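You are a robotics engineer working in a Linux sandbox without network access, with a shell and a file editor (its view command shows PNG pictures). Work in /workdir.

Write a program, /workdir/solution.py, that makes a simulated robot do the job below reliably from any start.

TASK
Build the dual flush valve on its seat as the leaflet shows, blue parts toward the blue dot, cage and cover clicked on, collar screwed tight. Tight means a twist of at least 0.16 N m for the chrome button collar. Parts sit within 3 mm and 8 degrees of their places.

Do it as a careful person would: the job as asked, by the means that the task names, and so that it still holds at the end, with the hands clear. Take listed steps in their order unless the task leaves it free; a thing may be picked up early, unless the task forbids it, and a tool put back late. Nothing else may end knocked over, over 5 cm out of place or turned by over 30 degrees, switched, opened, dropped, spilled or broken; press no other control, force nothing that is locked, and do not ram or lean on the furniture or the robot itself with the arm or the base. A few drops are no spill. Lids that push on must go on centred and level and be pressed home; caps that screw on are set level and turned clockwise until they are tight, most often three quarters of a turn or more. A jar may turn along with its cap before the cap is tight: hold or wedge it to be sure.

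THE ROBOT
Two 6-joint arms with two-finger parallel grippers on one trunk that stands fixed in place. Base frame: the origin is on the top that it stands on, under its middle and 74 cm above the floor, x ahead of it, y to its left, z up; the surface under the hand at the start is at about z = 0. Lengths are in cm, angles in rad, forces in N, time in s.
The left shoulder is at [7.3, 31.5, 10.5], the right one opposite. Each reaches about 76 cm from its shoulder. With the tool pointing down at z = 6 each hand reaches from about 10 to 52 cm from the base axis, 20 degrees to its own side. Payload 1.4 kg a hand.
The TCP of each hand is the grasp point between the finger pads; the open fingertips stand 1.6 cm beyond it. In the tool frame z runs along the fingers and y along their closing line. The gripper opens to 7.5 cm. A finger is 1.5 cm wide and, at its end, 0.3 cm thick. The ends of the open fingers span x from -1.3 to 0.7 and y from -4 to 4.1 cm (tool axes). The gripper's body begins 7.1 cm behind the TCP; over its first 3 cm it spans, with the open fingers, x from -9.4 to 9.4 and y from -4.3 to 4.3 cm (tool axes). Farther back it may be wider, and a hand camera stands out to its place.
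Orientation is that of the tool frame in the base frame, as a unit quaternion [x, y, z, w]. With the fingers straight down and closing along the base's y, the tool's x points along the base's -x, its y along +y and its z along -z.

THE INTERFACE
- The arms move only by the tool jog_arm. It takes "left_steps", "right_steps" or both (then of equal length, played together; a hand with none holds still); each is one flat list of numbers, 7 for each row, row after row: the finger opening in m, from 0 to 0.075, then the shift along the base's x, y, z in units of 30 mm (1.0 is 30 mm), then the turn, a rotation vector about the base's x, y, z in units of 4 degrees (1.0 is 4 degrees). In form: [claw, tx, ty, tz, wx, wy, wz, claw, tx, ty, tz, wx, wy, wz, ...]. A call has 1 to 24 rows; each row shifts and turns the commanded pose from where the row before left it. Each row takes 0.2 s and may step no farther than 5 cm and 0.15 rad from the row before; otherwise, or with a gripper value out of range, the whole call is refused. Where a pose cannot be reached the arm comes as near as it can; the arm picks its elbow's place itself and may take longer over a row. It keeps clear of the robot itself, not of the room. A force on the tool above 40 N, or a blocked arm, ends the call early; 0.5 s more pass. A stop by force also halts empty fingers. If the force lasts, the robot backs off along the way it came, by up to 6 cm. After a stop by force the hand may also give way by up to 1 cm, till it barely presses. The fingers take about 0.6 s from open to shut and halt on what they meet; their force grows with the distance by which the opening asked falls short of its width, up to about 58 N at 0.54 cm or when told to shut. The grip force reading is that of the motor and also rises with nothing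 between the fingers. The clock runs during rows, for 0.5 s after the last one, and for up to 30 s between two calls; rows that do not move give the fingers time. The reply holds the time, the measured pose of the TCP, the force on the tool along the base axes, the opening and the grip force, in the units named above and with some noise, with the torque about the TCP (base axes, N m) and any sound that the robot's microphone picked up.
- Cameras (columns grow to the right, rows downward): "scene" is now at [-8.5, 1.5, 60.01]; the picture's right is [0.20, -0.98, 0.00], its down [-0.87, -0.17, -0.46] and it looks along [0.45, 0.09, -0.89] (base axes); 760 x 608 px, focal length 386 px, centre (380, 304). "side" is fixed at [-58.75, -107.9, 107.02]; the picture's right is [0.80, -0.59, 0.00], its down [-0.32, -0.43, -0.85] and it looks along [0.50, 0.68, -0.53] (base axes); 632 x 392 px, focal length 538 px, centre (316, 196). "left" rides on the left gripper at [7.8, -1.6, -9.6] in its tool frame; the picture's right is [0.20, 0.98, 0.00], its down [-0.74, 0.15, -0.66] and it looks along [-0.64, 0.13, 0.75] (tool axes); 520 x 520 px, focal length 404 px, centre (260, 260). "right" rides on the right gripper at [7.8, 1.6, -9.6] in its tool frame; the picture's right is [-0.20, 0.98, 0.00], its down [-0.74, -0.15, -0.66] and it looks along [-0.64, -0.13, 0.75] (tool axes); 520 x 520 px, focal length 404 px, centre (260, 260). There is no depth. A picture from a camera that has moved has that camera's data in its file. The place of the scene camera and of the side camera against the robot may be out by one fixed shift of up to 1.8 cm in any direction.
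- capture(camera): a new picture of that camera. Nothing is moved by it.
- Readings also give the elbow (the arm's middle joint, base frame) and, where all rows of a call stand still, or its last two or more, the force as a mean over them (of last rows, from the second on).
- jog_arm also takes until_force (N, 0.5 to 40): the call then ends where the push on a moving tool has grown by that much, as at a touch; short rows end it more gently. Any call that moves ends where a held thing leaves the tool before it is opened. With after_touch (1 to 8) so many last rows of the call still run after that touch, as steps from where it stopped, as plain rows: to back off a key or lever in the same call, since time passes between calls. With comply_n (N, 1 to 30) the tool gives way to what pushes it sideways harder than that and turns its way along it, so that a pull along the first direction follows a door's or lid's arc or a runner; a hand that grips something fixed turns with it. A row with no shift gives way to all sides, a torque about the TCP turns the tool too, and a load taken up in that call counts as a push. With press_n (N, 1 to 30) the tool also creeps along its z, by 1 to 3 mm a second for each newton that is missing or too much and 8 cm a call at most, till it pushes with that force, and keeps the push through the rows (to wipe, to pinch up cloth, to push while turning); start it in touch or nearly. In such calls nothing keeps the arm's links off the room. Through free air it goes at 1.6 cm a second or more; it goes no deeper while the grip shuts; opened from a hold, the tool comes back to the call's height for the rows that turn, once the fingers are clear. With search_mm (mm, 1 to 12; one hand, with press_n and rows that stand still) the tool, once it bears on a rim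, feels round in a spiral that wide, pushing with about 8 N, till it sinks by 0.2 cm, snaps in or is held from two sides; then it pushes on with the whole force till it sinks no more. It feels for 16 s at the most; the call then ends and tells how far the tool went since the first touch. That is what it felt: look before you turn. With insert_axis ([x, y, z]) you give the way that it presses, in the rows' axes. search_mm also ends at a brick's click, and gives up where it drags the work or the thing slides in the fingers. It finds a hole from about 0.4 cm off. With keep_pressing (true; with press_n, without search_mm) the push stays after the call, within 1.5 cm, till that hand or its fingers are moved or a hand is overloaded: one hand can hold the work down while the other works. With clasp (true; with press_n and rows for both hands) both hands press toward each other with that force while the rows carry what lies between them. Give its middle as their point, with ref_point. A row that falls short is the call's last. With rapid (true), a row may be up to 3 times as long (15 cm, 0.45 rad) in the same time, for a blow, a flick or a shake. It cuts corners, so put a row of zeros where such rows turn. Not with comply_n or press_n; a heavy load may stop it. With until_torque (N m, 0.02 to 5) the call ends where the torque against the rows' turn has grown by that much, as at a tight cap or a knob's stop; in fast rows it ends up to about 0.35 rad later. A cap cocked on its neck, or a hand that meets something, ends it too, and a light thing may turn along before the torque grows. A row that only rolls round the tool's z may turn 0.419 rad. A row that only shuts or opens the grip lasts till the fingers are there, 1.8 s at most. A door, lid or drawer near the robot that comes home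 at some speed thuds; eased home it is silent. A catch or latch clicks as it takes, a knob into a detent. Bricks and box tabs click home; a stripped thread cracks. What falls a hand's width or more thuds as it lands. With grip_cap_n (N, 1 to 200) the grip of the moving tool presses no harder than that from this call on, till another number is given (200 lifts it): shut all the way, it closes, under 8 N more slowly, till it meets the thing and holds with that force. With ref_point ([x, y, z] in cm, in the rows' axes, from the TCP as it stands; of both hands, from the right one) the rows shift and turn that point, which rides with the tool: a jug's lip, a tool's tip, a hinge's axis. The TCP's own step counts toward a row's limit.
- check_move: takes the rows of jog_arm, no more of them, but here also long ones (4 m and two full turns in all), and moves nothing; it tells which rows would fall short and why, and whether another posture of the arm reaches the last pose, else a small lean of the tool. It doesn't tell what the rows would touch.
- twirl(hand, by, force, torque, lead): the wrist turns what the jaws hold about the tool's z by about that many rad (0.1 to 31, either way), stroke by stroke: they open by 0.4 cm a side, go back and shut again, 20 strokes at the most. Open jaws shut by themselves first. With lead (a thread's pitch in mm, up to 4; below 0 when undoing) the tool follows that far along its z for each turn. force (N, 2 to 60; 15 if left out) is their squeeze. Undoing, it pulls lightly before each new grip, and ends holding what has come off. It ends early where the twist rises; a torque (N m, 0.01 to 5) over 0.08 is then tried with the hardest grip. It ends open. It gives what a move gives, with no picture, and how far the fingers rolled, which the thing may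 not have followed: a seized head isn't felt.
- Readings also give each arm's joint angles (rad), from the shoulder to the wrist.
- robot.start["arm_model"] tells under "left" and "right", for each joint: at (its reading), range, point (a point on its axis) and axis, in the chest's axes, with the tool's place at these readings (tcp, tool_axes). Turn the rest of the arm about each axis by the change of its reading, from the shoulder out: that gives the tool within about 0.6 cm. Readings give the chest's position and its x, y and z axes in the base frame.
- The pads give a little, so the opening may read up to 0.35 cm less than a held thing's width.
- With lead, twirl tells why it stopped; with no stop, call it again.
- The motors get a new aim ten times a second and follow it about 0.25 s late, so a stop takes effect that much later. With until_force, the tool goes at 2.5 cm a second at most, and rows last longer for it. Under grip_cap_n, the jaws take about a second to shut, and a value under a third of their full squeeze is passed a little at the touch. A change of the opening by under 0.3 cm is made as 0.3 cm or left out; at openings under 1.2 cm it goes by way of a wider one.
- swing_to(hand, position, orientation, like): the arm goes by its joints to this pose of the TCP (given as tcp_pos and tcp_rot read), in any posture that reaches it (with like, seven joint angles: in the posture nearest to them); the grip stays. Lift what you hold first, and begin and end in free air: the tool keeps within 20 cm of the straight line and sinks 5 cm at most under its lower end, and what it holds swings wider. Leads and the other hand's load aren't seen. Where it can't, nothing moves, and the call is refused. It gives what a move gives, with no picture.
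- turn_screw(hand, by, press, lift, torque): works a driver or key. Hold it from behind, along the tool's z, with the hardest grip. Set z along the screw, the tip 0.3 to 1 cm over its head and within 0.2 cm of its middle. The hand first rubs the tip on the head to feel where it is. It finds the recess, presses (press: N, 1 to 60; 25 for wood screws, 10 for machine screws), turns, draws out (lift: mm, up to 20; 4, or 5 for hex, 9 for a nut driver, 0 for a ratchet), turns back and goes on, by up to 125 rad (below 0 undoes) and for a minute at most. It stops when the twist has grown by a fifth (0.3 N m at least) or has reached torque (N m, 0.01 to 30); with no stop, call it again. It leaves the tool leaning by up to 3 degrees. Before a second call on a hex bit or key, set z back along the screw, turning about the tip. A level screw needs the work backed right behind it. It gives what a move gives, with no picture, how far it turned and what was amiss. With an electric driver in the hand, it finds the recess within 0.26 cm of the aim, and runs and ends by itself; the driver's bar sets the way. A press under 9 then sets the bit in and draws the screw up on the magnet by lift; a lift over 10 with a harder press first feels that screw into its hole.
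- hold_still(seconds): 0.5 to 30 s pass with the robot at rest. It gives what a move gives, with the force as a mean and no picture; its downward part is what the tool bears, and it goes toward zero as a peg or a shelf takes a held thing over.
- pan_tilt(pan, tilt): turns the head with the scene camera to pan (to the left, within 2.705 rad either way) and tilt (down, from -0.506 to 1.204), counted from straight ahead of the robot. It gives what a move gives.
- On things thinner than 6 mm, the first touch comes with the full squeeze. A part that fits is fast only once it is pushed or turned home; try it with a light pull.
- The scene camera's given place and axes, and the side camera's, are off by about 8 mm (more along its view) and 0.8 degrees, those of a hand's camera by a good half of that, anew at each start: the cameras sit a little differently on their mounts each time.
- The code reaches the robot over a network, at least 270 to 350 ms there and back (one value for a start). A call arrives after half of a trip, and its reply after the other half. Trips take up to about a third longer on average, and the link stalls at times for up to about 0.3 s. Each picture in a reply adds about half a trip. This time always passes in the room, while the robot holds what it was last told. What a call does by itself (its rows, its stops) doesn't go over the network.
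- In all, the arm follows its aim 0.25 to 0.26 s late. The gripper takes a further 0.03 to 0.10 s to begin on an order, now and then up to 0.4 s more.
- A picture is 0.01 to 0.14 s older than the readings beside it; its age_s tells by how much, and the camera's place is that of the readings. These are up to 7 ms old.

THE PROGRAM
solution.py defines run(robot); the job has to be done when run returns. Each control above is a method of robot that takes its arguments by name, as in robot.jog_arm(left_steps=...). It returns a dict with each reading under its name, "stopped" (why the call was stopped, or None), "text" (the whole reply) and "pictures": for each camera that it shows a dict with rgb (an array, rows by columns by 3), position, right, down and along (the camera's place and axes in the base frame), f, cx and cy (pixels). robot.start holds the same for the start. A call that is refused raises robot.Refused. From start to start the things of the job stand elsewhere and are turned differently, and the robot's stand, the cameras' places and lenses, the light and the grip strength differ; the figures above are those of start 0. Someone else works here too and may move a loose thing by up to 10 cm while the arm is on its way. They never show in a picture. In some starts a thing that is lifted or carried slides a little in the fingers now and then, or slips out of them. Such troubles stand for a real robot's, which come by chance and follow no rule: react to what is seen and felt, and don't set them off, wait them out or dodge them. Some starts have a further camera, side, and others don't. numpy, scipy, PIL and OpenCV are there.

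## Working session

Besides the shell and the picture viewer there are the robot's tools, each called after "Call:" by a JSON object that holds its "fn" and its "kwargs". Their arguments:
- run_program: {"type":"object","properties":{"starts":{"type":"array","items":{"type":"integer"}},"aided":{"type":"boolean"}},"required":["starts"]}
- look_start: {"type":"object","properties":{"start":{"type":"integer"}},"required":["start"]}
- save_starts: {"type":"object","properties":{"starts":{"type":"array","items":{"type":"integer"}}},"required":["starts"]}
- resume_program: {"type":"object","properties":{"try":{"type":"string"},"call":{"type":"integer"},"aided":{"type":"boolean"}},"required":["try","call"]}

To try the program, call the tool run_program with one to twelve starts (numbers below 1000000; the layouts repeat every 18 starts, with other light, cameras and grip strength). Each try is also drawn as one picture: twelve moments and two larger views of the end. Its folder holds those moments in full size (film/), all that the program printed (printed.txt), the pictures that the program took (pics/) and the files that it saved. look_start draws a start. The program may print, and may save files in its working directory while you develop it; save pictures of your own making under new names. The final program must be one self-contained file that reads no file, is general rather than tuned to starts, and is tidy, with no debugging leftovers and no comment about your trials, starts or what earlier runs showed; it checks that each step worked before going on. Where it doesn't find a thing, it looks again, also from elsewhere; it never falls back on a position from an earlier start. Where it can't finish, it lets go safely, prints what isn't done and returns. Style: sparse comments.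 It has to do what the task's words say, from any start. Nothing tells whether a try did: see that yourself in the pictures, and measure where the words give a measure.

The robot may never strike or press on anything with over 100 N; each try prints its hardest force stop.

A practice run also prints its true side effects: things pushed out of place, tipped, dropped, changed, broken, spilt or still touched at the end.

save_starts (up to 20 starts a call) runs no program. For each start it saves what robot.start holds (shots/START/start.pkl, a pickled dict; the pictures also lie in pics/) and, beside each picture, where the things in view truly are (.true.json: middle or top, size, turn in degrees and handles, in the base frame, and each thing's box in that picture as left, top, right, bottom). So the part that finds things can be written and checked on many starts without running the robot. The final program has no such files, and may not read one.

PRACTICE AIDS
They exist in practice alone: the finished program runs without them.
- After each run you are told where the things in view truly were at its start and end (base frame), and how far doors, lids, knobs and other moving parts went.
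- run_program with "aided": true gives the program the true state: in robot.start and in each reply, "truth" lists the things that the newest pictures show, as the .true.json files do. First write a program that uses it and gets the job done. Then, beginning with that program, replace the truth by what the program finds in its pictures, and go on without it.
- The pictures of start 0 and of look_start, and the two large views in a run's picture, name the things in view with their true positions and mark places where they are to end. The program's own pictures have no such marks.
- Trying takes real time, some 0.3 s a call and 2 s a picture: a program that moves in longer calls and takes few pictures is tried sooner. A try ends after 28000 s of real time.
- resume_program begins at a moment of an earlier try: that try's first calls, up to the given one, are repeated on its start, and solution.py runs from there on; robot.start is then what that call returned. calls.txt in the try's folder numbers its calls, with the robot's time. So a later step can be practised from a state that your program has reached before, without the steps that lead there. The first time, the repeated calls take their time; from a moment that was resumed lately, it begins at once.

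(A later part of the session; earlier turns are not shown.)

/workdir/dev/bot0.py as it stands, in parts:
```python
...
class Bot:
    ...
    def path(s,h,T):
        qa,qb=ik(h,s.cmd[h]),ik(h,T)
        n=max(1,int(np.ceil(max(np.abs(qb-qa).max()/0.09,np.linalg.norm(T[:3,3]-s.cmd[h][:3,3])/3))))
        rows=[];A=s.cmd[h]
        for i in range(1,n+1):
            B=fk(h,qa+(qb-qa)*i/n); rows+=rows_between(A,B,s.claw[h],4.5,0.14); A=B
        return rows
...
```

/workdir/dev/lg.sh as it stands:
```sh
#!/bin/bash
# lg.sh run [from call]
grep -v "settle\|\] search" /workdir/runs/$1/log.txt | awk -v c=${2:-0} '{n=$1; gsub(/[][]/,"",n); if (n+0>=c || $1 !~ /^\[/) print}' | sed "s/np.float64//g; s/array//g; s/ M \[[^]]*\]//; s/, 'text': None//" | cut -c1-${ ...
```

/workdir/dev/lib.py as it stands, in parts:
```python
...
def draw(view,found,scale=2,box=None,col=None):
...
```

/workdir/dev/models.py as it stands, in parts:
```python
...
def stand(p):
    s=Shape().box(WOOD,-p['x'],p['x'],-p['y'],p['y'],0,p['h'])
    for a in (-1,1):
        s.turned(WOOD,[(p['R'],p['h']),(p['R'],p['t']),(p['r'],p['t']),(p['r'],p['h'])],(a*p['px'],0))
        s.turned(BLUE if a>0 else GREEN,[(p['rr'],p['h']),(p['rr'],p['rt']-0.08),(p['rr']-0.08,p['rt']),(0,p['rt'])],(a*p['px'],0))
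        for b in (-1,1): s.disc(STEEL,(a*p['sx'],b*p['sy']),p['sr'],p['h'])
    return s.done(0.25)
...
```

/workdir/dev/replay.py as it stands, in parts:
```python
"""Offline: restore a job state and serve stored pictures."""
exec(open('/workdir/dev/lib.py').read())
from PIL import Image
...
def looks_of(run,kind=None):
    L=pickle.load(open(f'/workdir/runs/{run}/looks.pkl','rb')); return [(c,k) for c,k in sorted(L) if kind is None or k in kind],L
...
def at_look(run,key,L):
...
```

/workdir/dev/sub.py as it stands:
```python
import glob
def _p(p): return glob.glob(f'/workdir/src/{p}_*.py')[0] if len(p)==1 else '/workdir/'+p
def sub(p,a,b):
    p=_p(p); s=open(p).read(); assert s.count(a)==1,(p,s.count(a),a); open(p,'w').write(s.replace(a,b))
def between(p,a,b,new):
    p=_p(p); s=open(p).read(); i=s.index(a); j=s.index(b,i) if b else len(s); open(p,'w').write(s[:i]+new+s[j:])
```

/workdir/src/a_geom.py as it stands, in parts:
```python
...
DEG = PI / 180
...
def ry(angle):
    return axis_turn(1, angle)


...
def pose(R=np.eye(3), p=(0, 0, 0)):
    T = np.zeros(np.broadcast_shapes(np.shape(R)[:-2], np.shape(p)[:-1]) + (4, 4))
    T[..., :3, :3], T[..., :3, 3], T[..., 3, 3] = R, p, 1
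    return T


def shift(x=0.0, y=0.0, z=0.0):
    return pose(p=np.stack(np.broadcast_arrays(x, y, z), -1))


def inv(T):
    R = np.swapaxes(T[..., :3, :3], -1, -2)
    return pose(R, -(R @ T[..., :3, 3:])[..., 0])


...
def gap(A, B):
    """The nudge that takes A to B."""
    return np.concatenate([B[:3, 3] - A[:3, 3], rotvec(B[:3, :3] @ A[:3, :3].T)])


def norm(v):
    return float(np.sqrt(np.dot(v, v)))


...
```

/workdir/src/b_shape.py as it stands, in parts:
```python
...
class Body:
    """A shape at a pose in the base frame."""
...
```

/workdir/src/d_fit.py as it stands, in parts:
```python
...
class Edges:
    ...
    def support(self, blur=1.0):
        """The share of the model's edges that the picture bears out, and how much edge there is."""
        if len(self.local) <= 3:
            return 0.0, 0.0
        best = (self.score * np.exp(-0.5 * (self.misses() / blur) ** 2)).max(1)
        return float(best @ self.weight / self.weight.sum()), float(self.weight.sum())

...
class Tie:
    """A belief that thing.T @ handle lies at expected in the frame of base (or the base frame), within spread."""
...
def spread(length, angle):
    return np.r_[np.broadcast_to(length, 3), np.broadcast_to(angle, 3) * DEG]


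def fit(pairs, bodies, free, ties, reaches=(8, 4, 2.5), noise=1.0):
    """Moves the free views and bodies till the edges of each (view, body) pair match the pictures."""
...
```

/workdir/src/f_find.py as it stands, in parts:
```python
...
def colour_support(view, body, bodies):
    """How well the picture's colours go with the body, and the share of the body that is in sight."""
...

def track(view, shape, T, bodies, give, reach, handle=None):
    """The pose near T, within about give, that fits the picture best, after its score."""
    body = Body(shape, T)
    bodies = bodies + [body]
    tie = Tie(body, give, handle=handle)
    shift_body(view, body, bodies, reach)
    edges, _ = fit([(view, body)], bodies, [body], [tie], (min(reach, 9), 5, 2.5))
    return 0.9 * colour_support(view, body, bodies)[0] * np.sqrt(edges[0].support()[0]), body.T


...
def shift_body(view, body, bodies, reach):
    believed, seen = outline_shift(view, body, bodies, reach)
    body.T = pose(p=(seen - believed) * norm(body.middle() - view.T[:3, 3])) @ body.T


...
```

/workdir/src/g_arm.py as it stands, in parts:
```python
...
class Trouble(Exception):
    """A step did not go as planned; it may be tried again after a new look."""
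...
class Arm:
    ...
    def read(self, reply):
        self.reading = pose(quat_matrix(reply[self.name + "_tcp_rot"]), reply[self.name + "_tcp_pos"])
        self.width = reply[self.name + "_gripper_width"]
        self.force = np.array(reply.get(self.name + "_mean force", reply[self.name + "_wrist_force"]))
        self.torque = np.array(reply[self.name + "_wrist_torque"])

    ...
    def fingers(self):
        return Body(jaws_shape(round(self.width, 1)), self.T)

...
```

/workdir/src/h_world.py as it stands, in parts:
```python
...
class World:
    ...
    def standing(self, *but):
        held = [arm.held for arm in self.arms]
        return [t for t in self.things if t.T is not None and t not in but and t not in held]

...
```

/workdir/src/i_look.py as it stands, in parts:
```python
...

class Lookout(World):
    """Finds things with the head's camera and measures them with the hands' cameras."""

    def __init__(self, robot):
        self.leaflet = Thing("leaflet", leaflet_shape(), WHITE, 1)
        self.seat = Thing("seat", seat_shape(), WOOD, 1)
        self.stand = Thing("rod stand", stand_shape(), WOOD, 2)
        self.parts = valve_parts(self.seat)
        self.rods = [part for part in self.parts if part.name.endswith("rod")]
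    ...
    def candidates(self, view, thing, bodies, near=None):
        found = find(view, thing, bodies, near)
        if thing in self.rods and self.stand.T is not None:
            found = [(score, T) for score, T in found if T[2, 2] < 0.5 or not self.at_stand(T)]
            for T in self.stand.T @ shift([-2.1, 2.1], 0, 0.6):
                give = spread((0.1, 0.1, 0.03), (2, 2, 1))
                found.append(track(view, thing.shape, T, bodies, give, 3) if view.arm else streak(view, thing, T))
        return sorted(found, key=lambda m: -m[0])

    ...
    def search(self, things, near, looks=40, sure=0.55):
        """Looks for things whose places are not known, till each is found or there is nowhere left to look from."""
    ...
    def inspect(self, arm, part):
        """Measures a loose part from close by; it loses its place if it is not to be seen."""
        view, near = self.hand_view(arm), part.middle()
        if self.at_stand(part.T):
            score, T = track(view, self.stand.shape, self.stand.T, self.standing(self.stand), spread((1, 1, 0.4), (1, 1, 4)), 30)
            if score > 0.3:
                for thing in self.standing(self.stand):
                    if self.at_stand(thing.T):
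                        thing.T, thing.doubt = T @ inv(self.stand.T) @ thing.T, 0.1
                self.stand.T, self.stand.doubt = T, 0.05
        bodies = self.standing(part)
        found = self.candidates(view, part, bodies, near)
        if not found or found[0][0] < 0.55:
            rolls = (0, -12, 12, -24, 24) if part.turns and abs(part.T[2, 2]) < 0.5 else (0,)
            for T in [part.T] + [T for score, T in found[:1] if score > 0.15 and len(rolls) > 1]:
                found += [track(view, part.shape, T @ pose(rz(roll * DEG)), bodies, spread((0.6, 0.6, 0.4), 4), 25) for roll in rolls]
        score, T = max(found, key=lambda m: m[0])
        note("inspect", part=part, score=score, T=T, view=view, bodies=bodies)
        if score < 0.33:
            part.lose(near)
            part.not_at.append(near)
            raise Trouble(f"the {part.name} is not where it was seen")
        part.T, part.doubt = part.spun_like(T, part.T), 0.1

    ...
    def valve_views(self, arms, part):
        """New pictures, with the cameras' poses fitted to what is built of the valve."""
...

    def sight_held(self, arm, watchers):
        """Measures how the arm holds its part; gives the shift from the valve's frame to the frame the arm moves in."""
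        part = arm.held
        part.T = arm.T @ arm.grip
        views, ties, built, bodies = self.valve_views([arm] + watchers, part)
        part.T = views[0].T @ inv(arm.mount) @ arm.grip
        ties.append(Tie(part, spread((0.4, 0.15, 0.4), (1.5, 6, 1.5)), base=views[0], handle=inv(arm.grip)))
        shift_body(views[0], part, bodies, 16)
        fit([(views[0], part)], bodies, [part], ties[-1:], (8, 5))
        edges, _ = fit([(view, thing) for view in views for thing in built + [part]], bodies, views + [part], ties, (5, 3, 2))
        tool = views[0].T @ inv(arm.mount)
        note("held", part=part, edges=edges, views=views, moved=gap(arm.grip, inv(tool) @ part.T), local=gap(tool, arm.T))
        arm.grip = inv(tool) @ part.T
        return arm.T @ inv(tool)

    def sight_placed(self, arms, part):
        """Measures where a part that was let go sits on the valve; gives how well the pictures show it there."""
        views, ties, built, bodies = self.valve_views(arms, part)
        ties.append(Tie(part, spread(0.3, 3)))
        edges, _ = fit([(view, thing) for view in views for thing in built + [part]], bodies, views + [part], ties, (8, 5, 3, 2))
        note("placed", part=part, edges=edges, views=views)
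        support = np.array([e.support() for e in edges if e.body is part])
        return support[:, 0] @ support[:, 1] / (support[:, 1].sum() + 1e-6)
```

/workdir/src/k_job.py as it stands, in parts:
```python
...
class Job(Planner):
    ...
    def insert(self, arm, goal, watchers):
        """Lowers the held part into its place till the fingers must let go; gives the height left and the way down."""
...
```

```bash
cd /workdir && python3 - <<'E'
import sys; sys.path.insert(0,'/workdir/dev')
from sub import *
sub('f','''def track(view, shape, T, bodies, give, reach, handle=None):
    """The pose near T, within about give, that fits the picture best, after its score."""
    body = Body(shape, T)
    bodies = bodies + [body]
    tie = Tie(body, give, handle=handle)
    shift_body(view, body, bodies, reach)
    edges, _ = fit([(view, body)], bodies, [body], [tie], (min(reach, 9), 5, 2.5))
    return 0.9 * colour_support(view, body, bodies)[0] * np.sqrt(edges[0].support()[0]), body.T
''','''def track(views, shape, T, bodies, give, reach, handle=None):
    """The pose near T, within about give, that fits the pictures best, after its score."""
    body = Body(shape, T)
    bodies = bodies + [body]
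    tie = Tie(body, give, handle=handle)
    shift_body(views[0], body, bodies, reach)
    edges, _ = fit([(view, body) for view in views], bodies, [body], [tie], (min(reach, 9), 5, 2.5))
    return score_of(edges, bodies), body.T


def score_of(edges, bodies):
    """How well the pictures' edges and colours bear out a fitted body."""
    shares, amounts = np.array([e.support() for e in edges]).T
    colours = np.array([colour_support(e.view, e.body, bodies)[0] for e in edges])
    return float(0.9 * (colours * np.sqrt(shares)) @ amounts / (amounts.sum() + 1e-6))
''')
sub('i','track(view, thing.shape, T, bodies, give, 3)','track([view], thing.shape, T, bodies, give, 3)')
sub('i','track(view, self.stand.shape,','track([view], self.stand.shape,')
sub('i','track(view, part.shape, T @','track([view], part.shape, T @')
between('i','    def sight_held(','    def sight_placed(','''    def fit_held(self, arm, views):
        """Finds how the arm holds its part, which may have slid or swivelled in the fingers."""
        part, tool, found = arm.held, views[0].T @ inv(arm.mount), []
        for slip in SLIPS:
            grip = slip @ arm.grip
            score, T = track(views, part.shape, tool @ grip, self.standing(), IN_HAND, 16, inv(grip))
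            surprise = norm(gap(arm.grip @ shift(*part.shape.middle), inv(tool) @ T @ shift(*part.shape.middle)) / spread(0.6, 10))
            found.append((score * (1 - 0.1 * min(surprise, 1.5)), T))
        score, part.T = max(found, key=lambda m: m[0])
        note("slips", part=part, first=found[0][0], best=score, moved=gap(arm.grip, inv(tool) @ part.T))
        if score < 0.17:
            raise Trouble(f"the {part.name} is not to be seen in the fingers")
        arm.grip = inv(tool) @ part.T

    def sight_held(self, arm, watchers):
        """Measures the held part against the valve; gives the shift from the valve's frame to the frame the arm moves in."""
        part = arm.held
        part.T = arm.T @ arm.grip
        views, ties, built, bodies = self.valve_views([arm] + watchers, part)
        self.fit_held(arm, views)
        ties.append(Tie(part, IN_HAND, base=views[0], handle=inv(arm.grip)))
        edges, _ = fit([(view, thing) for view in views for thing in built + [part]], bodies, views + [part], ties, (5, 3, 2))
        tool = views[0].T @ inv(arm.mount)
        note("held", part=part, edges=edges, views=views, moved=gap(arm.grip, inv(tool) @ part.T), local=gap(tool, arm.T))
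        arm.grip = inv(tool) @ part.T
        return arm.T @ inv(tool)

''')
sub('i','''class Lookout(World):''','''IN_HAND = spread((0.4, 0.15, 0.4), (1.5, 6, 1.5))
SLIPS = [pose(ry(swivel * DEG), (x, 0, z + 1)) @ shift(z=-1) for z in (0, 0.8, 1.6, -0.8) for x in (0, 0.7, -0.7) for swivel in (0, 15, -15)]


class Lookout(World):''')
E
cat > dev/t21.py <<'E'
exec(open('/workdir/dev/replay.py').read())
def six(d): return "[" + " ".join(f"{x * 10:.1f}" for x in d[:3]) + "mm " + " ".join(f"{x / DEG:.1f}" for x in d[3:]) + "deg]"
N={}
def note(tag,**k): N[tag]=k
ims=[]
for run in sys.argv[1:]:
    keys,L=looks_of(run,('sight_held',))
    for key,nxt in zip(keys,keys[1:]+[None]):
        if run=='042_start25' and key[0]>590: break
        old=None
        if nxt:
            s,_=pickle.loads(L[nxt]); 
            if nxt[0]-key[0]<14: old=[a['grip'] for a in s['arms'] if a['held']]
        job,args=at_look(run,key,L); arm=args[0]; part=arm.held; t=time.time()
        try: job.sight_held(*args)
        except Trouble as e: print(e); continue
        k=N['slips']
        print(run,key[0],part.name,'%.2f %.2f'%(k['first'],k['best']),six(k['moved']),'vs old',six(gap(old[0],arm.grip)) if old else '',' '.join('%.2f'%e.support()[0] for e in N['held']['edges'] if e.body is part),'%.1fs'%(time.time()-t))
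        if k['best']>k['first']*1.1:
            ims+= [cv2.resize(draw(v,[e for e in N['held']['edges'] if e.body is part],2),(400,400)) for v in N['held']['views']]
while len(ims)%4: ims.append(ims[0]*0)
cv2.imwrite('/workdir/v/a.jpg',np.vstack([np.hstack(ims[i:i+4]) for i in range(0,min(len(ims),16),4)]))
E
cd dev && python3 t21.py 042_start22 042_start21 042_start25
```

```text
042_start22 166 blue float 0.14 0.37 [5.0 -2.1 17.2mm 3.1 1.1 -1.0deg] vs old  0.48 0.40 2.8s
042_start22 180 blue float 0.12 0.26 [5.2 -6.0 9.6mm 7.2 0.9 -2.3deg] vs old  0.33 0.39 3.1s
042_start21 166 cage 0.50 0.50 [1.1 -0.1 0.6mm -0.2 0.4 -0.1deg] vs old [-0.0 -0.0 0.0mm 0.0 -0.0 -0.0deg] 0.65 0.62 4.6s
042_start21 169 cage 0.51 0.51 [-0.0 -0.0 0.0mm -0.0 0.0 0.0deg] vs old [-0.0 -0.0 0.0mm 0.0 -0.0 0.0deg] 0.65 0.63 4.6s
042_start21 172 cage 0.49 0.49 [-0.1 -0.0 0.1mm 0.0 -0.0 -0.1deg] vs old [-0.0 0.0 0.0mm -0.0 0.0 0.0deg] 0.65 0.64 4.9s
042_start21 176 cage 0.49 0.49 [0.0 -0.0 -0.0mm 0.0 0.0 -0.0deg] vs old  0.65 0.65 4.9s
042_start21 208 blue float 0.43 0.43 [-0.3 -0.1 1.7mm 0.1 0.3 -0.1deg] vs old [0.0 0.0 -0.0mm 0.0 0.0 -0.0deg] 0.41 0.58 3.1s
042_start21 214 blue float 0.45 0.45 [-0.1 0.1 0.1mm -0.0 0.0 0.0deg] vs old [0.0 -0.0 -0.0mm 0.0 -0.0 -0.0deg] 0.42 0.61 2.9s
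042_start21 218 blue float 0.44 0.44 [0.1 -0.0 -0.1mm 0.0 -0.1 -0.0deg] vs old  0.41 0.54 3.0s
042_start21 240 green float 0.58 0.58 [-0.6 -0.1 0.9mm 0.2 0.0 -0.1deg] vs old [-0.0 -0.0 0.0mm 0.0 0.0 -0.0deg] 0.62 0.53 3.1s
042_start21 246 green float 0.61 0.61 [0.0 -0.0 -0.0mm 0.0 -0.1 -0.0deg] vs old  0.65 0.55 3.1s
042_start21 268 cover 0.62 0.62 [0.9 0.1 -0.1mm -0.1 0.5 0.1deg] vs old [0.0 0.0 0.0mm -0.0 0.0 -0.0deg] 0.57 0.69 4.9s
042_start21 275 cover 0.63 0.63 [0.2 -0.0 -0.2mm -0.1 0.3 -0.2deg] vs old [0.0 -0.0 -0.0mm -0.0 -0.0 -0.0deg] 0.57 0.67 5.0s
042_start21 279 cover 0.62 0.62 [-0.1 -0.0 -0.1mm 0.1 -0.2 -0.0deg] vs old  0.57 0.69 4.9s
042_start21 305 blue push rod 0.50 0.50 [2.1 0.0 -3.6mm -0.0 -2.5 0.0deg] vs old [0.0 0.0 -0.1mm 0.0 -0.2 -0.0deg] 0.77 0.53 2.3s
042_start21 311 blue push rod 0.57 0.57 [0.2 0.0 0.0mm -0.1 0.4 0.0deg] vs old [0.0 0.0 0.0mm -0.0 0.0 0.0deg] 0.77 0.53 2.4s
042_start21 314 blue push rod 0.57 0.57 [-0.0 -0.0 0.0mm -0.0 0.4 0.0deg] vs old  0.75 0.55 2.4s
042_start21 332 green push rod 0.65 0.65 [1.5 -0.0 -3.0mm 0.1 -2.2 -0.0deg] vs old [0.0 -0.0 -0.0mm 0.0 -0.1 -0.0deg] 0.86 0.71 2.5s
042_start21 335 green push rod 0.70 0.70 [-0.0 -0.0 0.2mm -0.0 -0.1 0.0deg] vs old  0.87 0.72 2.5s
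042_start21 361 collar 0.55 0.55 [0.3 -0.1 0.6mm 0.1 0.1 -0.1deg] vs old [0.0 -0.0 -0.0mm 0.0 0.0 -0.1deg] 0.55 0.57 4.1s
042_start21 364 collar 0.55 0.55 [0.1 0.1 -0.1mm -0.1 0.0 0.1deg] vs old [0.0 -0.0 -0.0mm -0.0 -0.0 0.1deg] 0.52 0.59 4.0s
042_start21 367 collar 0.52 0.52 [-0.2 0.1 0.2mm -0.1 -0.1 0.1deg] vs old [-0.0 0.0 0.0mm 0.0 0.0 -0.0deg] 0.55 0.61 4.6s
042_start21 373 collar 0.53 0.53 [0.1 0.0 -0.0mm 0.1 0.1 -0.1deg] vs old  0.55 0.60 4.4s
042_start21 483 blue button 0.42 0.43 [2.4 -0.2 -0.3mm 0.3 0.8 0.5deg] vs old [-0.0 0.0 -0.0mm -0.1 -0.0 -0.1deg] 0.59 0.78 3.0s
042_start21 488 blue button 0.54 0.55 [0.3 0.1 0.2mm -0.5 1.6 0.1deg] vs old [0.1 0.0 0.1mm -0.3 0.4 0.0deg] 0.63 0.72 3.4s
042_start21 491 blue button 0.55 0.56 [0.3 0.1 0.1mm -0.5 1.7 0.1deg] vs old  0.63 0.76 3.2s
042_start21 509 green button 0.62 0.63 [1.3 0.0 0.7mm -0.1 1.8 0.2deg] vs old [0.0 -0.0 -0.0mm 0.0 0.0 0.0deg] 0.73 0.64 3.2s
042_start21 512 green button 0.65 0.65 [0.1 0.0 -0.1mm 0.0 0.0 0.0deg] vs old [0.0 0.0 -0.0mm 0.0 -0.0 0.0deg] 0.74 0.69 3.5s
042_start21 516 green button 0.67 0.67 [0.1 0.0 -0.1mm -0.0 -0.1 -0.1deg] vs old [-0.0 -0.0 0.0mm 0.0 -0.0 -0.0deg] 0.74 0.72 3.4s
042_start21 522 green button 0.45 0.45 [4.3 0.3 -3.9mm 0.1 17.8 0.3deg] vs old [0.0 -0.0 -0.0mm 0.1 0.1 0.1deg] 0.66 0.52 3.0s
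042_start21 527 green button 0.38 0.43 [1.4 -0.1 -1.2mm 1.0 6.5 1.0deg] vs old [1.5 -0.1 -1.3mm 1.5 6.6 1.4deg] 0.51 0.51 3.0s
042_start21 531 green button 0.42 0.43 [0.8 -0.2 -0.3mm 0.2 7.1 0.5deg] vs old [1.1 -0.1 -1.0mm 0.6 6.5 0.8deg] 0.49 0.56 2.9s
042_start21 534 green button 0.36 0.37 [-0.3 -0.0 1.4mm 0.5 7.9 0.6deg] vs old [1.2 -0.1 -0.7mm 0.3 7.4 0.7deg] 0.48 0.51 2.9s
042_start21 537 green button 0.34 0.36 [-0.3 0.1 1.5mm 1.0 8.1 0.8deg] vs old  0.48 0.51 2.9s
042_start25 56 washer 0.64 0.64 [-0.4 0.0 0.7mm 0.4 0.5 0.4deg] vs old [0.0 -0.1 -0.1mm -0.1 0.1 -0.4deg] 0.61 0.70 3.0s
042_start25 66 washer 0.65 0.65 [0.3 -0.2 -0.4mm 0.1 0.6 -0.3deg] vs old  0.61 0.71 2.8s
042_start25 86 lift tube 0.55 0.55 [-0.3 0.3 4.5mm -0.4 1.2 0.1deg] vs old [-0.0 -0.0 0.0mm -0.0 0.0 -0.0deg] 0.57 0.58 3.0s
042_start25 95 lift tube 0.60 0.60 [0.1 -0.1 0.1mm 0.1 -0.1 -0.1deg] vs old [-0.0 -0.0 0.0mm -0.0 -0.0 -0.0deg] 0.59 0.54 3.1s
042_start25 99 lift tube 0.60 0.60 [-0.0 -0.1 0.1mm -0.0 0.0 -0.0deg] vs old  0.59 0.53 3.1s
042_start25 135 cage 0.53 0.53 [-0.7 -0.2 0.9mm 0.1 0.2 0.5deg] vs old [-0.0 -0.0 0.0mm 0.0 -0.0 -0.0deg] 0.65 0.60 4.4s
042_start25 139 cage 0.54 0.54 [-0.1 -0.0 0.0mm -0.0 0.1 0.1deg] vs old [0.0 0.0 -0.0mm 0.0 -0.0 0.0deg] 0.67 0.60 4.8s
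042_start25 142 cage 0.53 0.53 [-0.1 -0.0 0.1mm -0.1 0.1 0.1deg] vs old [0.0 0.0 -0.0mm -0.0 -0.0 -0.0deg] 0.64 0.68 4.8s
042_start25 151 cage 0.53 0.53 [0.0 0.0 -0.1mm 0.0 0.0 0.1deg] vs old [0.0 0.0 -0.0mm -0.0 0.0 -0.0deg] 0.63 0.66 5.1s
042_start25 161 cage 0.55 0.55 [-0.0 -0.0 -0.0mm 0.0 -0.0 -0.0deg] vs old  0.64 0.67 4.9s
042_start25 187 blue float 0.50 0.50 [0.2 0.1 0.5mm -0.1 0.1 0.1deg] vs old [-0.0 0.0 0.0mm 0.0 -0.0 0.1deg] 0.52 0.49 3.1s
042_start25 195 blue float 0.50 0.50 [0.1 -0.0 -0.1mm 0.1 -0.0 0.0deg] vs old  0.54 0.51 3.0s
042_start25 215 green float 0.62 0.63 [0.7 -0.3 -0.2mm 0.2 -0.1 -0.1deg] vs old [-0.0 -0.0 0.0mm 0.0 0.0 0.0deg] 0.68 0.63 3.0s
042_start25 221 green float 0.66 0.66 [0.0 -0.1 0.0mm 0.2 0.1 -0.1deg] vs old [-0.0 0.0 -0.0mm -0.0 -0.0 -0.0deg] 0.70 0.67 3.1s
042_start25 224 green float 0.64 0.64 [0.0 0.1 -0.1mm -0.2 -0.0 0.0deg] vs old  0.68 0.64 3.1s
042_start25 246 cover 0.34 0.49 [-10.5 0.4 4.3mm -0.6 -0.1 -0.5deg] vs old [-4.1 0.5 3.0mm -1.1 2.3 -4.7deg] 0.55 0.53 5.0s
042_start25 253 cover 0.46 0.53 [-4.2 0.4 3.0mm -0.9 2.2 -4.5deg] vs old [-0.0 -0.0 -0.0mm 0.4 0.2 -0.1deg] 0.59 0.53 5.3s
042_start25 256 cover 0.56 0.56 [-0.0 -0.0 -0.2mm 0.4 0.0 -0.1deg] vs old  0.55 0.50 5.0s
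042_start25 282 blue push rod 0.42 0.42 [0.4 -0.1 -0.6mm 0.6 -1.9 -0.3deg] vs old [0.0 -0.0 -0.0mm 0.0 -0.3 -0.1deg] 0.67 0.52 2.4s
042_start25 287 blue push rod 0.45 0.46 [0.1 0.0 -0.0mm -0.2 1.2 0.1deg] vs old [0.0 0.0 -0.0mm -0.0 -0.0 0.0deg] 0.66 0.62 2.5s
042_start25 292 blue push rod 0.49 0.49 [-0.1 -0.0 -0.0mm 0.2 -0.3 -0.1deg] vs old  0.69 0.58 2.5s
042_start25 310 green push rod 0.61 0.62 [2.6 -0.2 0.3mm 1.0 -1.2 -0.4deg] vs old [0.0 -0.0 -0.0mm 0.1 -0.2 0.0deg] 0.70 0.69 2.7s
042_start25 319 green push rod 0.66 0.68 [0.1 -0.0 -0.1mm 0.2 0.2 -0.1deg] vs old  0.70 0.77 2.7s
042_start25 339 collar 0.57 0.57 [-1.5 0.2 1.2mm -0.2 -0.1 0.1deg] vs old [0.0 0.0 -0.0mm -0.0 0.0 0.0deg] 0.54 0.54 4.1s
042_start25 342 collar 0.59 0.59 [0.0 -0.0 -0.0mm 0.0 -0.0 -0.0deg] vs old [0.0 0.0 -0.0mm -0.0 0.0 0.0deg] 0.54 0.56 4.0s
042_start25 345 collar 0.57 0.57 [0.0 0.0 -0.0mm -0.0 0.1 -0.1deg] vs old [-0.0 -0.0 0.0mm -0.0 -0.0 -0.1deg] 0.56 0.60 4.4s
042_start25 348 collar 0.56 0.56 [0.0 -0.0 -0.0mm 0.0 0.0 -0.0deg] vs old [-0.0 -0.0 0.0mm -0.0 -0.0 -0.0deg] 0.56 0.58 4.1s
042_start25 351 collar 0.55 0.55 [0.0 -0.0 -0.1mm -0.0 -0.0 0.0deg] vs old  0.56 0.59 4.4s
042_start25 471 blue button 0.37 0.37 [0.5 0.0 0.3mm -0.3 0.8 -0.2deg] vs old [-0.0 0.0 0.0mm -0.1 0.0 -0.1deg] 0.46 0.71 2.7s
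042_start25 478 blue button 0.38 0.38 [0.0 -0.0 0.3mm -0.0 0.5 -0.1deg] vs old  0.51 0.71 2.9s
042_start25 535 green button 0.41 0.41 [0.1 -0.1 0.3mm 0.9 -0.1 0.9deg] vs old [0.0 0.0 -0.0mm 0.3 -0.0 0.2deg] 0.71 0.59 3.1s
042_start25 539 green button 0.49 0.49 [-0.0 0.0 0.0mm 0.3 0.1 0.3deg] vs old [-0.0 0.0 0.0mm 0.1 -0.0 0.1deg] 0.72 0.64 3.1s
042_start25 543 green button 0.45 0.45 [0.2 -0.0 -0.3mm 0.1 -0.2 0.1deg] vs old [0.0 0.0 0.0mm 0.0 0.0 0.0deg] 0.73 0.58 3.0s
042_start25 547 green button 0.45 0.45 [-0.4 0.0 0.5mm -0.2 0.2 -0.2deg] vs old [-0.0 -0.0 0.0mm -0.1 -0.0 -0.1deg] 0.64 0.63 3.3s
042_start25 550 green button 0.48 0.48 [0.3 -0.0 -0.2mm -0.1 0.2 -0.3deg] vs old [0.0 -0.0 -0.0mm -0.0 -0.0 -0.1deg] 0.75 0.62 3.1s
042_start25 553 green button 0.48 0.48 [-0.4 0.0 0.5mm -0.3 -0.0 -0.2deg] vs old [0.0 -0.0 -0.0mm -0.1 -0.0 -0.1deg] 0.75 0.59 3.2s
042_start25 560 green button 0.36 0.37 [0.8 0.1 -1.2mm 0.2 0.7 0.6deg] vs old [0.0 0.0 -0.0mm 0.1 0.0 0.1deg] 0.70 0.50 2.9s
042_start25 564 green button 0.47 0.48 [-0.1 0.0 0.1mm -0.0 0.2 0.0deg] vs old [0.0 0.0 -0.0mm -0.0 0.0 -0.0deg] 0.74 0.55 2.9s
042_start25 568 green button 0.48 0.48 [-0.4 0.0 0.5mm -0.4 0.2 -0.2deg] vs old [0.0 -0.0 -0.0mm -0.1 0.0 -0.1deg] 0.71 0.60 3.0s
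042_start25 571 green button 0.47 0.48 [-0.4 0.0 0.6mm -0.5 0.1 -0.5deg] vs old [-0.1 -0.0 0.1mm -0.3 -0.0 -0.3deg] 0.72 0.61 3.3s
042_start25 574 green button 0.47 0.47 [-0.9 0.1 1.1mm -0.6 -0.0 -0.6deg] vs old [-0.1 -0.0 0.1mm -0.2 -0.1 -0.2deg] 0.72 0.56 3.2s
042_start25 581 green button 0.25 0.25 [0.5 -0.0 -1.1mm 0.3 -0.4 0.5deg] vs old [0.0 0.0 -0.0mm 0.2 0.0 0.1deg] 0.48 0.43 2.8s
042_start25 586 green button 0.45 0.46 [0.1 -0.1 -0.0mm 0.4 -0.5 0.2deg] vs old [0.0 -0.0 -0.0mm 0.2 0.0 0.1deg] 0.73 0.58 2.9s
042_start25 589 green button 0.47 0.47 [0.1 -0.0 -0.2mm 0.2 0.0 0.2deg] vs old [-0.0 0.0 0.0mm 0.1 0.0 0.1deg] 0.75 0.62 3.1s
```

View /workdir/v/a.jpg

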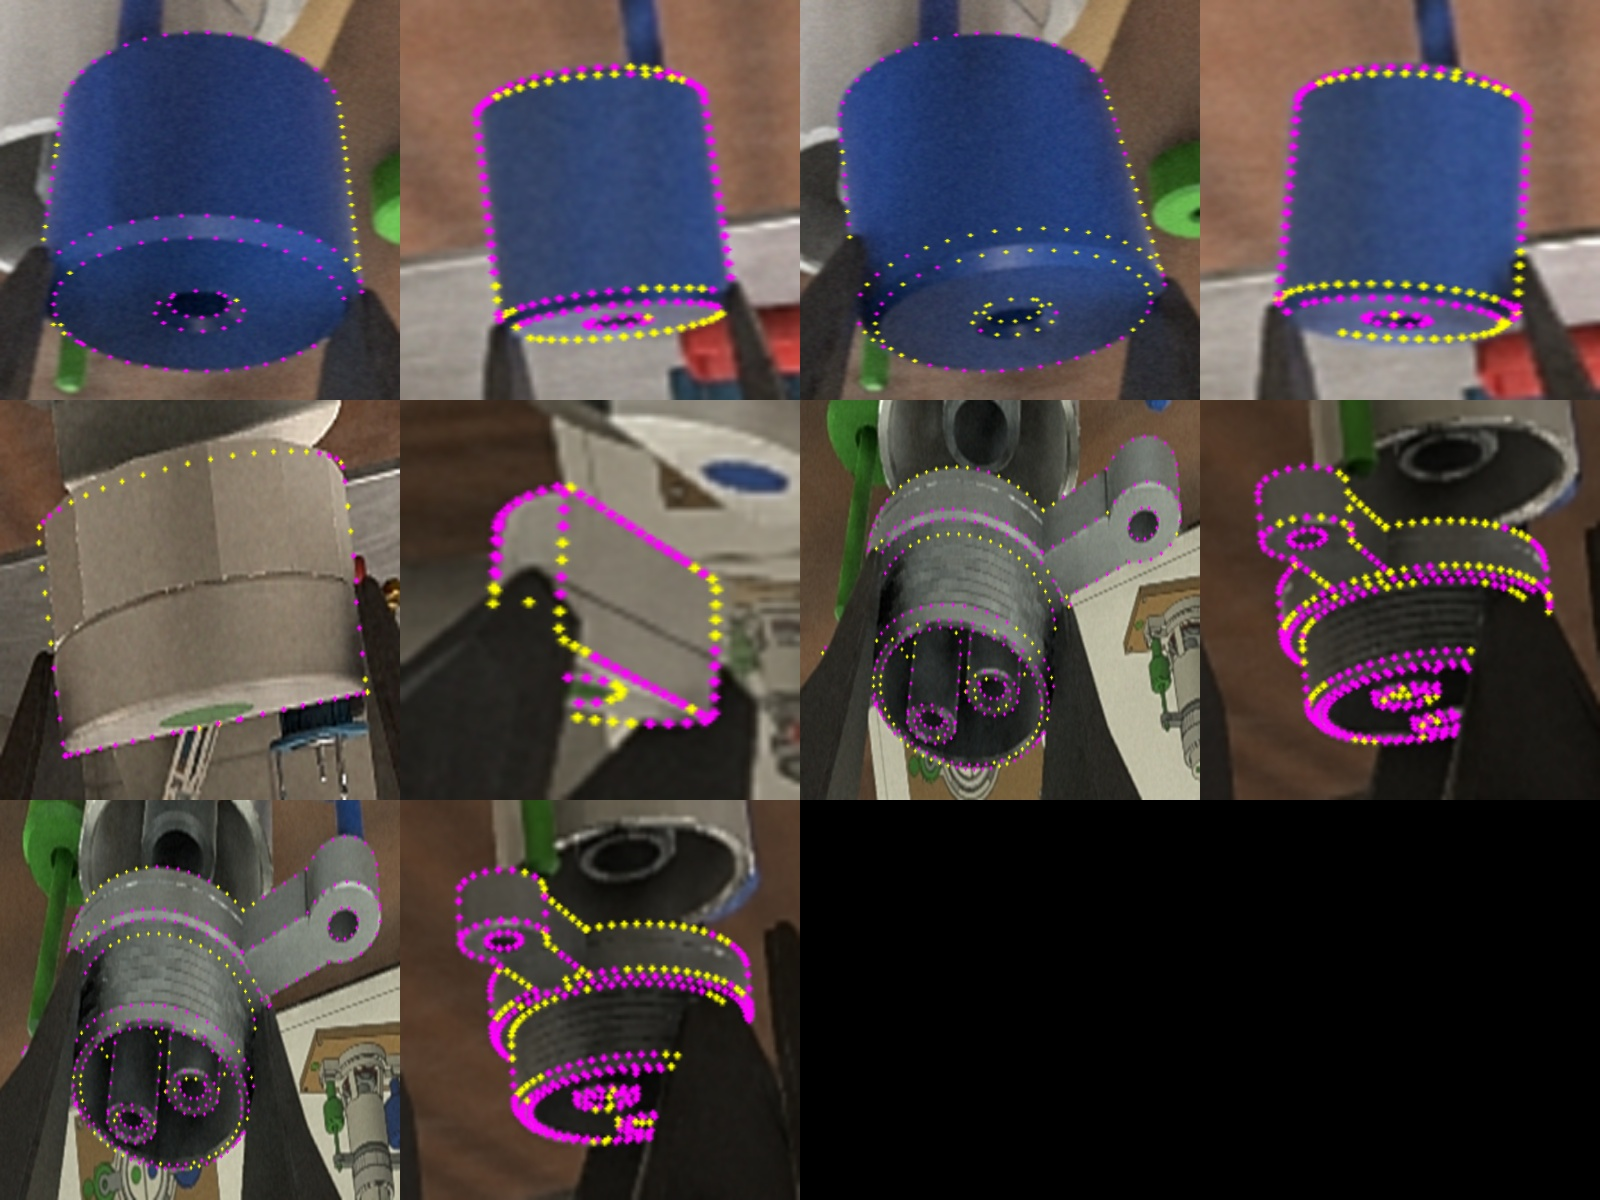

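```bash
cd /workdir && cat > dev/sinks.py <<'E'
import sys,glob,re,collections
out=collections.defaultdict(list)
for d in sorted(sum((glob.glob(f'/workdir/runs/{p}*') for p in sys.argv[1:]),[])):
    part=None; s=''
    for l in open(d+'/log.txt'):
        m=re.search(r'===== (.*) \d+s',l)
        if m: part=m[1]; s=''
        m=re.search(r'hover .* \[(\S+) (\S+) (\S+)mm',l)
        if m: s='(%s,%s)'%(m[1],m[2])
        m=re.search(r"sink \{'rows': \d+, 'gone': ([-\d.]+)",l)
        if m: s+=' '+m[1]
        m=re.search(r"sunk \{'height': ([-\d.]+), 'release': ([\d.]+)",l)
        if m: out[part].append(f"{d[-2:]}:{s} ->{m[1]}/{m[2]}"); s=''
for p,v in out.items():
    print(p); print('   '+' | '.join(v))
E
python3 dev/sinks.py 042 040; grep -h "gripped" -B4 runs/042_*/log.txt | grep "plan" | cut -c1-90 | sort -k3,4 | awk '{$1="";print}' | sed 's/ at .*//' | column -c 200 | head -40
```

```text
washer
   19:(0.2,0.7) 1.03 1.04 ->-0.01/0.0 | 20:(0.4,0.1) 0.99 ->0.36/0.3 | 22:(0.2,-0.1) 0.67 0.9 ->0.27/0.3 | 24:(0.5,-0.2) 0.97 ->0.36/0.3 | 20:(0.7,0.0) 1.12 ->0.23/0.3 | 21:(0.1,-0.1) 0.75 ->0.39/0.3 | 22:(-0.3,0.6) 0.73 0.94 ->0.3/0.3 | 24:(0.2,0.4) 1.07 ->0.31/0.3 | 25:(-0.1,-0.3) 1.01 ->0.44/0.3 | 26:(-0.3,-0.2) 0.74 1.09 ->0.16/0.3
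lift tube
   19:(-0.1,-0.7) 1.44 1.44 ->0.06/0.0 | 20:(0.3,0.7) 1.35 1.38 ->0.06/0.0 | 22:(-0.7,0.3) 1.33 1.33 ->0.09/0.0 | 24:(-0.4,0.4) 1.22 1.23 ->0.09/0.0 | 20:(-0.4,0.7) 1.22 1.25 ->0.12/0.0 | 21:(0.2,-0.1) 0.81 ->0.39/0.0 | 22:(0.7,0.1) 0.87 ->0.43/0.0 | 24:(0.1,-0.2) 1.31 1.38 ->0.06/0.0 | 25:(-0.0,0.0) 1.36 1.39 ->0.07/0.0 | 26:(0.2,0.3) 0.92 ->0.43/0.0
cage
   19:(-0.1,0.7) 1.09 1.08 ->0.14/0.0 | 22:(0.0,0.5) 1.03 1.03 ->0.17/0.0 | 24:(0.5,0.5) 1.12 1.12 ->0.16/0.0 | 20:(0.3,0.1) 0.94 0.94 ->0.13/0.0 | 21:(0.3,0.2) 1.05 1.05 ->0.23/0.0 | 22:(0.3,0.6) 0.97 0.97 ->0.19/0.0 | 24:(0.5,0.4) 0.85 0.85 ->0.14/0.0 | 25:(0.2,-0.4) 0.9 0.9 ->0.17/0.0
blue float
   19:(0.2,-0.3) 7.55 8.14 8.14 ->0.1/0.0 | 22:(0.2,-0.2) 2.28 5.87 ->0.01/0.0 | 24:(0.2,0.4) 6.79 7.42 7.78 ->0.21/0.3 | 20:(0.3,0.3) 2.76 5.27 ->-0.04/0.0 | 21:(-0.1,0.4) 7.62 8.03 8.04 ->0.04/0.0 | 24:(-0.4,0.6) 6.94 7.49 7.57 0.57 ->-0.04/0.3 | 25:(0.0,0.4) 7.43 ->0.87/0.9
green float
   19:(0.7,-0.4) 7.03 8.01 8.0 ->0.07/0.0 | 22:(-0.1,0.1) 6.94 8.14 8.14 ->0.06/0.0 | 24:(0.2,0.4) 7.16 8.05 8.05 ->0.05/0.0 | 20:(-0.3,0.3) 2.17 6.06 ->0.0/0.0 | 21:(0.6,-0.1) 6.06 7.93 8.04 ->0.06/0.0 | 24:(-0.4,0.5) 4.33 3.65 ->0.06/0.0 | 25:(0.3,0.1) 6.58 6.61 0.5 ->0.96/0.9
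cover
   19:(-0.1,0.1) 2.24 2.25 ->0.17/0.0 | 22:(0.0,0.3) 2.16 2.17 ->0.11/0.0 | 24:(-0.5,0.1) 2.04 2.05 ->0.18/0.0 | 20:(-0.3,0.4) 2.22 2.21 ->0.19/0.0 | 21:(-0.2,-0.1) 2.17 2.17 ->0.21/0.0 | 24:(0.5,0.0) 1.64 2.04 2.04 ->0.16/0.0 | 25:(-0.4,-0.1) 0.94 1.23 ->0.08/0.0
blue push rod
   19:(0.5,-0.0) 2.07 ->0.09/0.15 | 20:(-0.2,-0.6) 1.92 1.95 ->-0.05/0.0 | 21:(0.0,0.4) 1.01 1.27 ->0.02/0.0 | 25:(-0.0,-0.2) 1.89 1.98 ->0.02/0.0
green push rod
   19:(-0.4,0.1) 1.57 2.12 ->0.17/0.15 | 20:(-0.1,0.7) 0.92 1.25 ->0.04/0.15 | 21:(0.3,-0.6) 2.21 2.23 ->-0.05/0.0 | 25:(-0.1,0.1) 0.96 1.32 ->-0.13/0.15
collar
   19:(0.2,0.2) 1.69 1.69 ->0.56/0.0 | 20:(0.2,0.6) 1.53 1.55 ->0.55/0.0 | 21:(0.1,0.2) 1.6 1.61 ->0.61/0.0 | 25:(0.0,0.3) 1.65 1.67 ->0.55/0.0
blue button
   19:(0.1,-0.3) 2.09 2.12 ->-0.03/0.0 | 19:(-0.1,-0.5) 1.93 1.94 ->-0.11/0.0 | 20:(0.5,-0.3) 1.33 0.85 ->-0.25/0.0 | 21:(-0.2,-0.4) 1.9 1.92 ->-0.05/0.0 | 25:(-0.4,0.4) 1.74 1.81 ->-0.03/0.0 | 25:(0.2,-0.8) 1.13 0.4 ->0.6/0.0 | 25:(-1.2,-1.5) 1.57 1.58 0.62 ->0.17/0.0
green button
   19:(-0.1,-0.7) 0.91 0.13 ->1.76/0.0 | 19:(-0.3,-0.1) 1.04 0.1 ->1.76/0.0 | 19:(-0.0,-0.0) 0.97 0.11 ->1.74/0.0 | 19:(0.0,-0.3) 1.01 0.07 ->1.84/0.0 | 19:(0.5,-0.3) 0.95 0.13 ->1.74/0.0 | 19:(0.1,0.0) 0.95 0.08 ->1.84/0.0 | 19:(-0.4,-0.2) 0.94 0.15 ->1.75/0.0 | 19:(0.1,-0.9) 1.03 0.14 ->1.76/0.0 | 19:(0.3,0.0) 0.97 0.07 ->1.81/0.0 | 19:(0.2,-0.4) 0.99 0.17 ->1.72/0.0 | 19:(-0.3,-0.4) 1.03 0.13 ->1.74/0.0 | 19:(0.1,0.4) 0.98 0.12 ->1.76/0.0 | 19:(-0.4,-0.2) 0.95 0.1 ->1.82/0.0 | 19:(0.4,0.3) 0.84 0.1 ->1.8/0.0 | 19:(0.3,-0.3) 0.98 0.16 ->1.75/0.0 | 19:(-0.4,-0.2) 1.1 0.12 ->1.79/0.0 | 19:(0.0,-0.2) 0.95 0.1 ->1.76/0.0 | 19:(-0.2,-0.2) 0.95 0.13 ->1.77/0.0 | 19:(-0.1,-0.0) 0.96 0.08 ->1.79/0.0 | 19:(0.7,0.1) 0.99 0.14 ->1.76/0.0 | 19:(-0.0,-0.1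) 0.97 0.07 ->1.77/0.0 | 19:(0.2,-0.6) 0.91 0.14 ->1.75/0.0 | 19:(0.0,0.3) 0.88 0.19 ->1.71/0.0 | 19:(-0.1,0.4) 0.96 0.12 ->1.78/0.0 | 20:(-0.2,-0.8) 0.96 0.65 ->0.49/0.0 | 21:(0.3,-0.4) 0.77 0.67 ->0.56/0.0 | 21:(0.7,0.7) 1.02 0.95 ->0.18/0.0 | 25:(-1.6,0.6) 1.34 0.12 ->0.61/0.0 | 25:(-0.1,1.2) 0.34 0.47 ->1.33/0.0 | 25:(-0.4,-0.4) 1.35 1.39 0.15 ->0.54/0.0 | 25:(0.2,-0.4) 1.02 0.56 ->0.56/0.0 | 25:(-0.3,0.1) 1.08 0.25 ->0.57/0.0 | 25:(-0.3,0.7) 0.57 0.68 ->0.92/0.0 | 25:(-0.5,1.3) 1.45 1.46 ->0.49/0.0bash: column: command not found
```

```bash
cd /workdir && python3 - <<'E'
import glob,re,numpy as np
for kind in ('settle','reach'):
  for d in sorted(glob.glob('runs/04[02]*')):
    F=np.array([[float(x) for x in m[1].split()] for l in open(d+'/log.txt') if kind in l and (m:=re.search(r' F \[([^\]]*)\]',l))])
    if len(F): print(kind,d,len(F),np.percentile(F[:,2],[1,50,95,99,100]).round(1),np.abs(F[:,:2]).max(0))
E
dev/lg.sh 042_start24 92 200 | head -22;  dev/lg.sh 042_start24 249 200 | head -22
```

```text
settle runs/040_start19 188 [-0.9  1.1  2.1  2.3  2.6] [4.5 2.7]
settle runs/040_start20 10 [-0.6  0.7  1.1  1.1  1.1] [2.5 2.5]
settle runs/040_start22 69 [-0.2  1.2 13.2 14.1 14.4] [4.5 4.6]
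settle runs/040_start24 33 [-0.9  0.7  1.4  1.9  2.1] [2.6 1.1]
settle runs/042_start20 60 [-0.2  0.8  1.9  2.   2. ] [3.2 4.4]
settle runs/042_start21 59 [-0.9  0.8  2.1  3.   3.5] [4.1 4.8]
settle runs/042_start22 34 [-0.3  1.2 22.3 23.3 23.4] [10.6  3.1]
settle runs/042_start24 28 [0.1 0.8 1.5 2.1 2.3] [2.9 1.9]
settle runs/042_start25 99 [-0.8  0.9  2.1  2.3  2.4] [4.  2.4]
settle runs/042_start26 6 [0.2 0.7 1.2 1.2 1.2] [0.7 0.8]
reach runs/040_start19 24 [0.  1.  1.7 1.9 1.9] [1.6 1.5]
reach runs/040_start20 3 [0.4 1.  1.  1.  1. ] [0.2 0.8]
reach runs/040_start22 9 [0.  0.8 1.7 1.9 1.9] [1.8 2.6]
reach runs/040_start24 7 [-0.1  0.8  1.5  1.5  1.5] [0.8 1.1]
reach runs/042_start20 17 [0.4 1.3 2.1 2.2 2.2] [2.7 2.2]
reach runs/042_start21 16 [-0.5  0.8  1.3  1.4  1.4] [3.8 1.3]
reach runs/042_start22 5 [-1.   0.7  1.6  1.6  1.6] [1.8 2.4]
reach runs/042_start24 10 [-1.   0.2  1.6  1.7  1.7] [1.4 4.2]
reach runs/042_start25 19 [-0.2  1.   1.4  1.5  1.5] [2.5 3.4]
reach runs/042_start26 2 [0.9 1.  1.2 1.2 1.2] [0.9 0.7]
[92] placed lift tube own 0.55/179 0.55/68 base 0.49/69 0.56/24
[92]   result lift tube [0.8 -0.4 0.8mm 0.1 0.7 -0.0deg]
[92] ===== cage 162s
[92] plan cage right cost 1.1+8.3 tilt -55 tcp z 8.17 at [14.42 -4.32  3.57]  [(([ 26., -18.]), (1.0))]
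[94] inspect cage score 0.57 edges 0.70 459 moved [-2.0 -2.0 1.3mm -1.0 1.0 -0.7deg] z 3.70
[97]   reach {} [-0.2 0.4 0.5mm 0.1 0.1 0.1deg] F [ 0.7 -0.8  0.4] w 7.49
[98]   gripped {}  F [-0.09 -0.67  1.32] w 5.54
[103] held cage own 0.61/364 base  grip [-0.6 0.6 1.9mm -0.1 0.1 -0.6deg] local [0.0 0.0 0.0mm 0.0 0.0 0.0deg]
[106]   sink {'rows': 9, 'gone': 0.92} [1.5 0.8 -9.2mm 0.5 -1.1 0.0deg] F [-0.58  0.04  2.06] w 5.54
[106]   set down {} [-0.6 0.8 2.8mm 0.1 0.4 0.2deg] F [-0.58  0.04  2.06] w 5.54
[109] plan cage left cost 0.5+0.9 tilt 30 tcp z 8.45 at [ 25.98 -18.02   0.  ]  []
[111] inspect cage score 0.50 edges 0.69 444 moved [3.4 -2.9 6.4mm -1.7 -0.1 0.9deg] z 0.64
[114]   reach {} [1.7 -2.0 5.1mm -0.6 -0.2 0.1deg] F [ 0.6  1.6 -0.1] w 7.26
[116]   reach {} [1.2 -0.1 4.8mm -0.5 -0.4 0.1deg] F [-1.1  3.  -0.7] w 7.26
[118]   reach {} [1.1 -1.2 7.3mm -0.6 -0.2 -0.0deg] F [-0.9  4.2 -0.7] w 7.26
[119] TROUBLE the left hand was held up on its way in
[122] plan cage left cost 1.1+1.3 tilt 25 tcp z 7.47 at [ 26.31 -18.31   0.64]  []
[125] inspect cage score 0.57 edges 0.71 383 moved [-1.4 2.4 -0.2mm 0.0 -0.3 0.5deg] z 0.62
[128]   reach {} [1.9 0.8 0.3mm -0.3 -0.2 0.5deg] F [-1.4  1.2 -1. ] w 7.26
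[129]   gripped {}  F [-0.47  0.6   1.02] w 5.35
[135] held cage own 0.59/352 0.74/234 base 0.72/75 0.68/265 grip [-0.6 -0.3 0.0mm 0.1 -0.1 -0.5deg] local [1.6 1.1 0.5mm 0.2 -0.5 0.3deg]
[135]   hover cage [-4.9 -1.8 -5.3mm -0.1 1.2 0.2deg]
[249] placed cover own 0.60/383 0.61/128 base 0.55/158 0.64/143
[249]   result cover [-0.2 0.2 0.6mm -0.3 -0.9 0.2deg]
[249] ===== blue push rod 377s
[249] plan blue push rod left cost 0.3+0.4 tilt 15 tcp z 3.81 at [26.81  0.36  0.6 ]  []
[253] inspect blue push rod score 0.31 edges 0.49 31 moved [0.7 -1.8 0.2mm 0.6 -0.0 0.0deg] z 0.37
[253] TROUBLE the blue push rod is not where it was seen
[283] TROUBLE no grasp brings the blue push rod to its place
[285] TROUBLE no grasp brings the blue push rod to its place
[287] TROUBLE no grasp brings the blue push rod to its place
[289] TROUBLE no grasp brings the blue push rod to its place
[291] TROUBLE no grasp brings the blue push rod to its place
[293] TROUBLE no grasp brings the blue push rod to its place
[295] TROUBLE no grasp brings the blue push rod to its place
[300] end 423s
```

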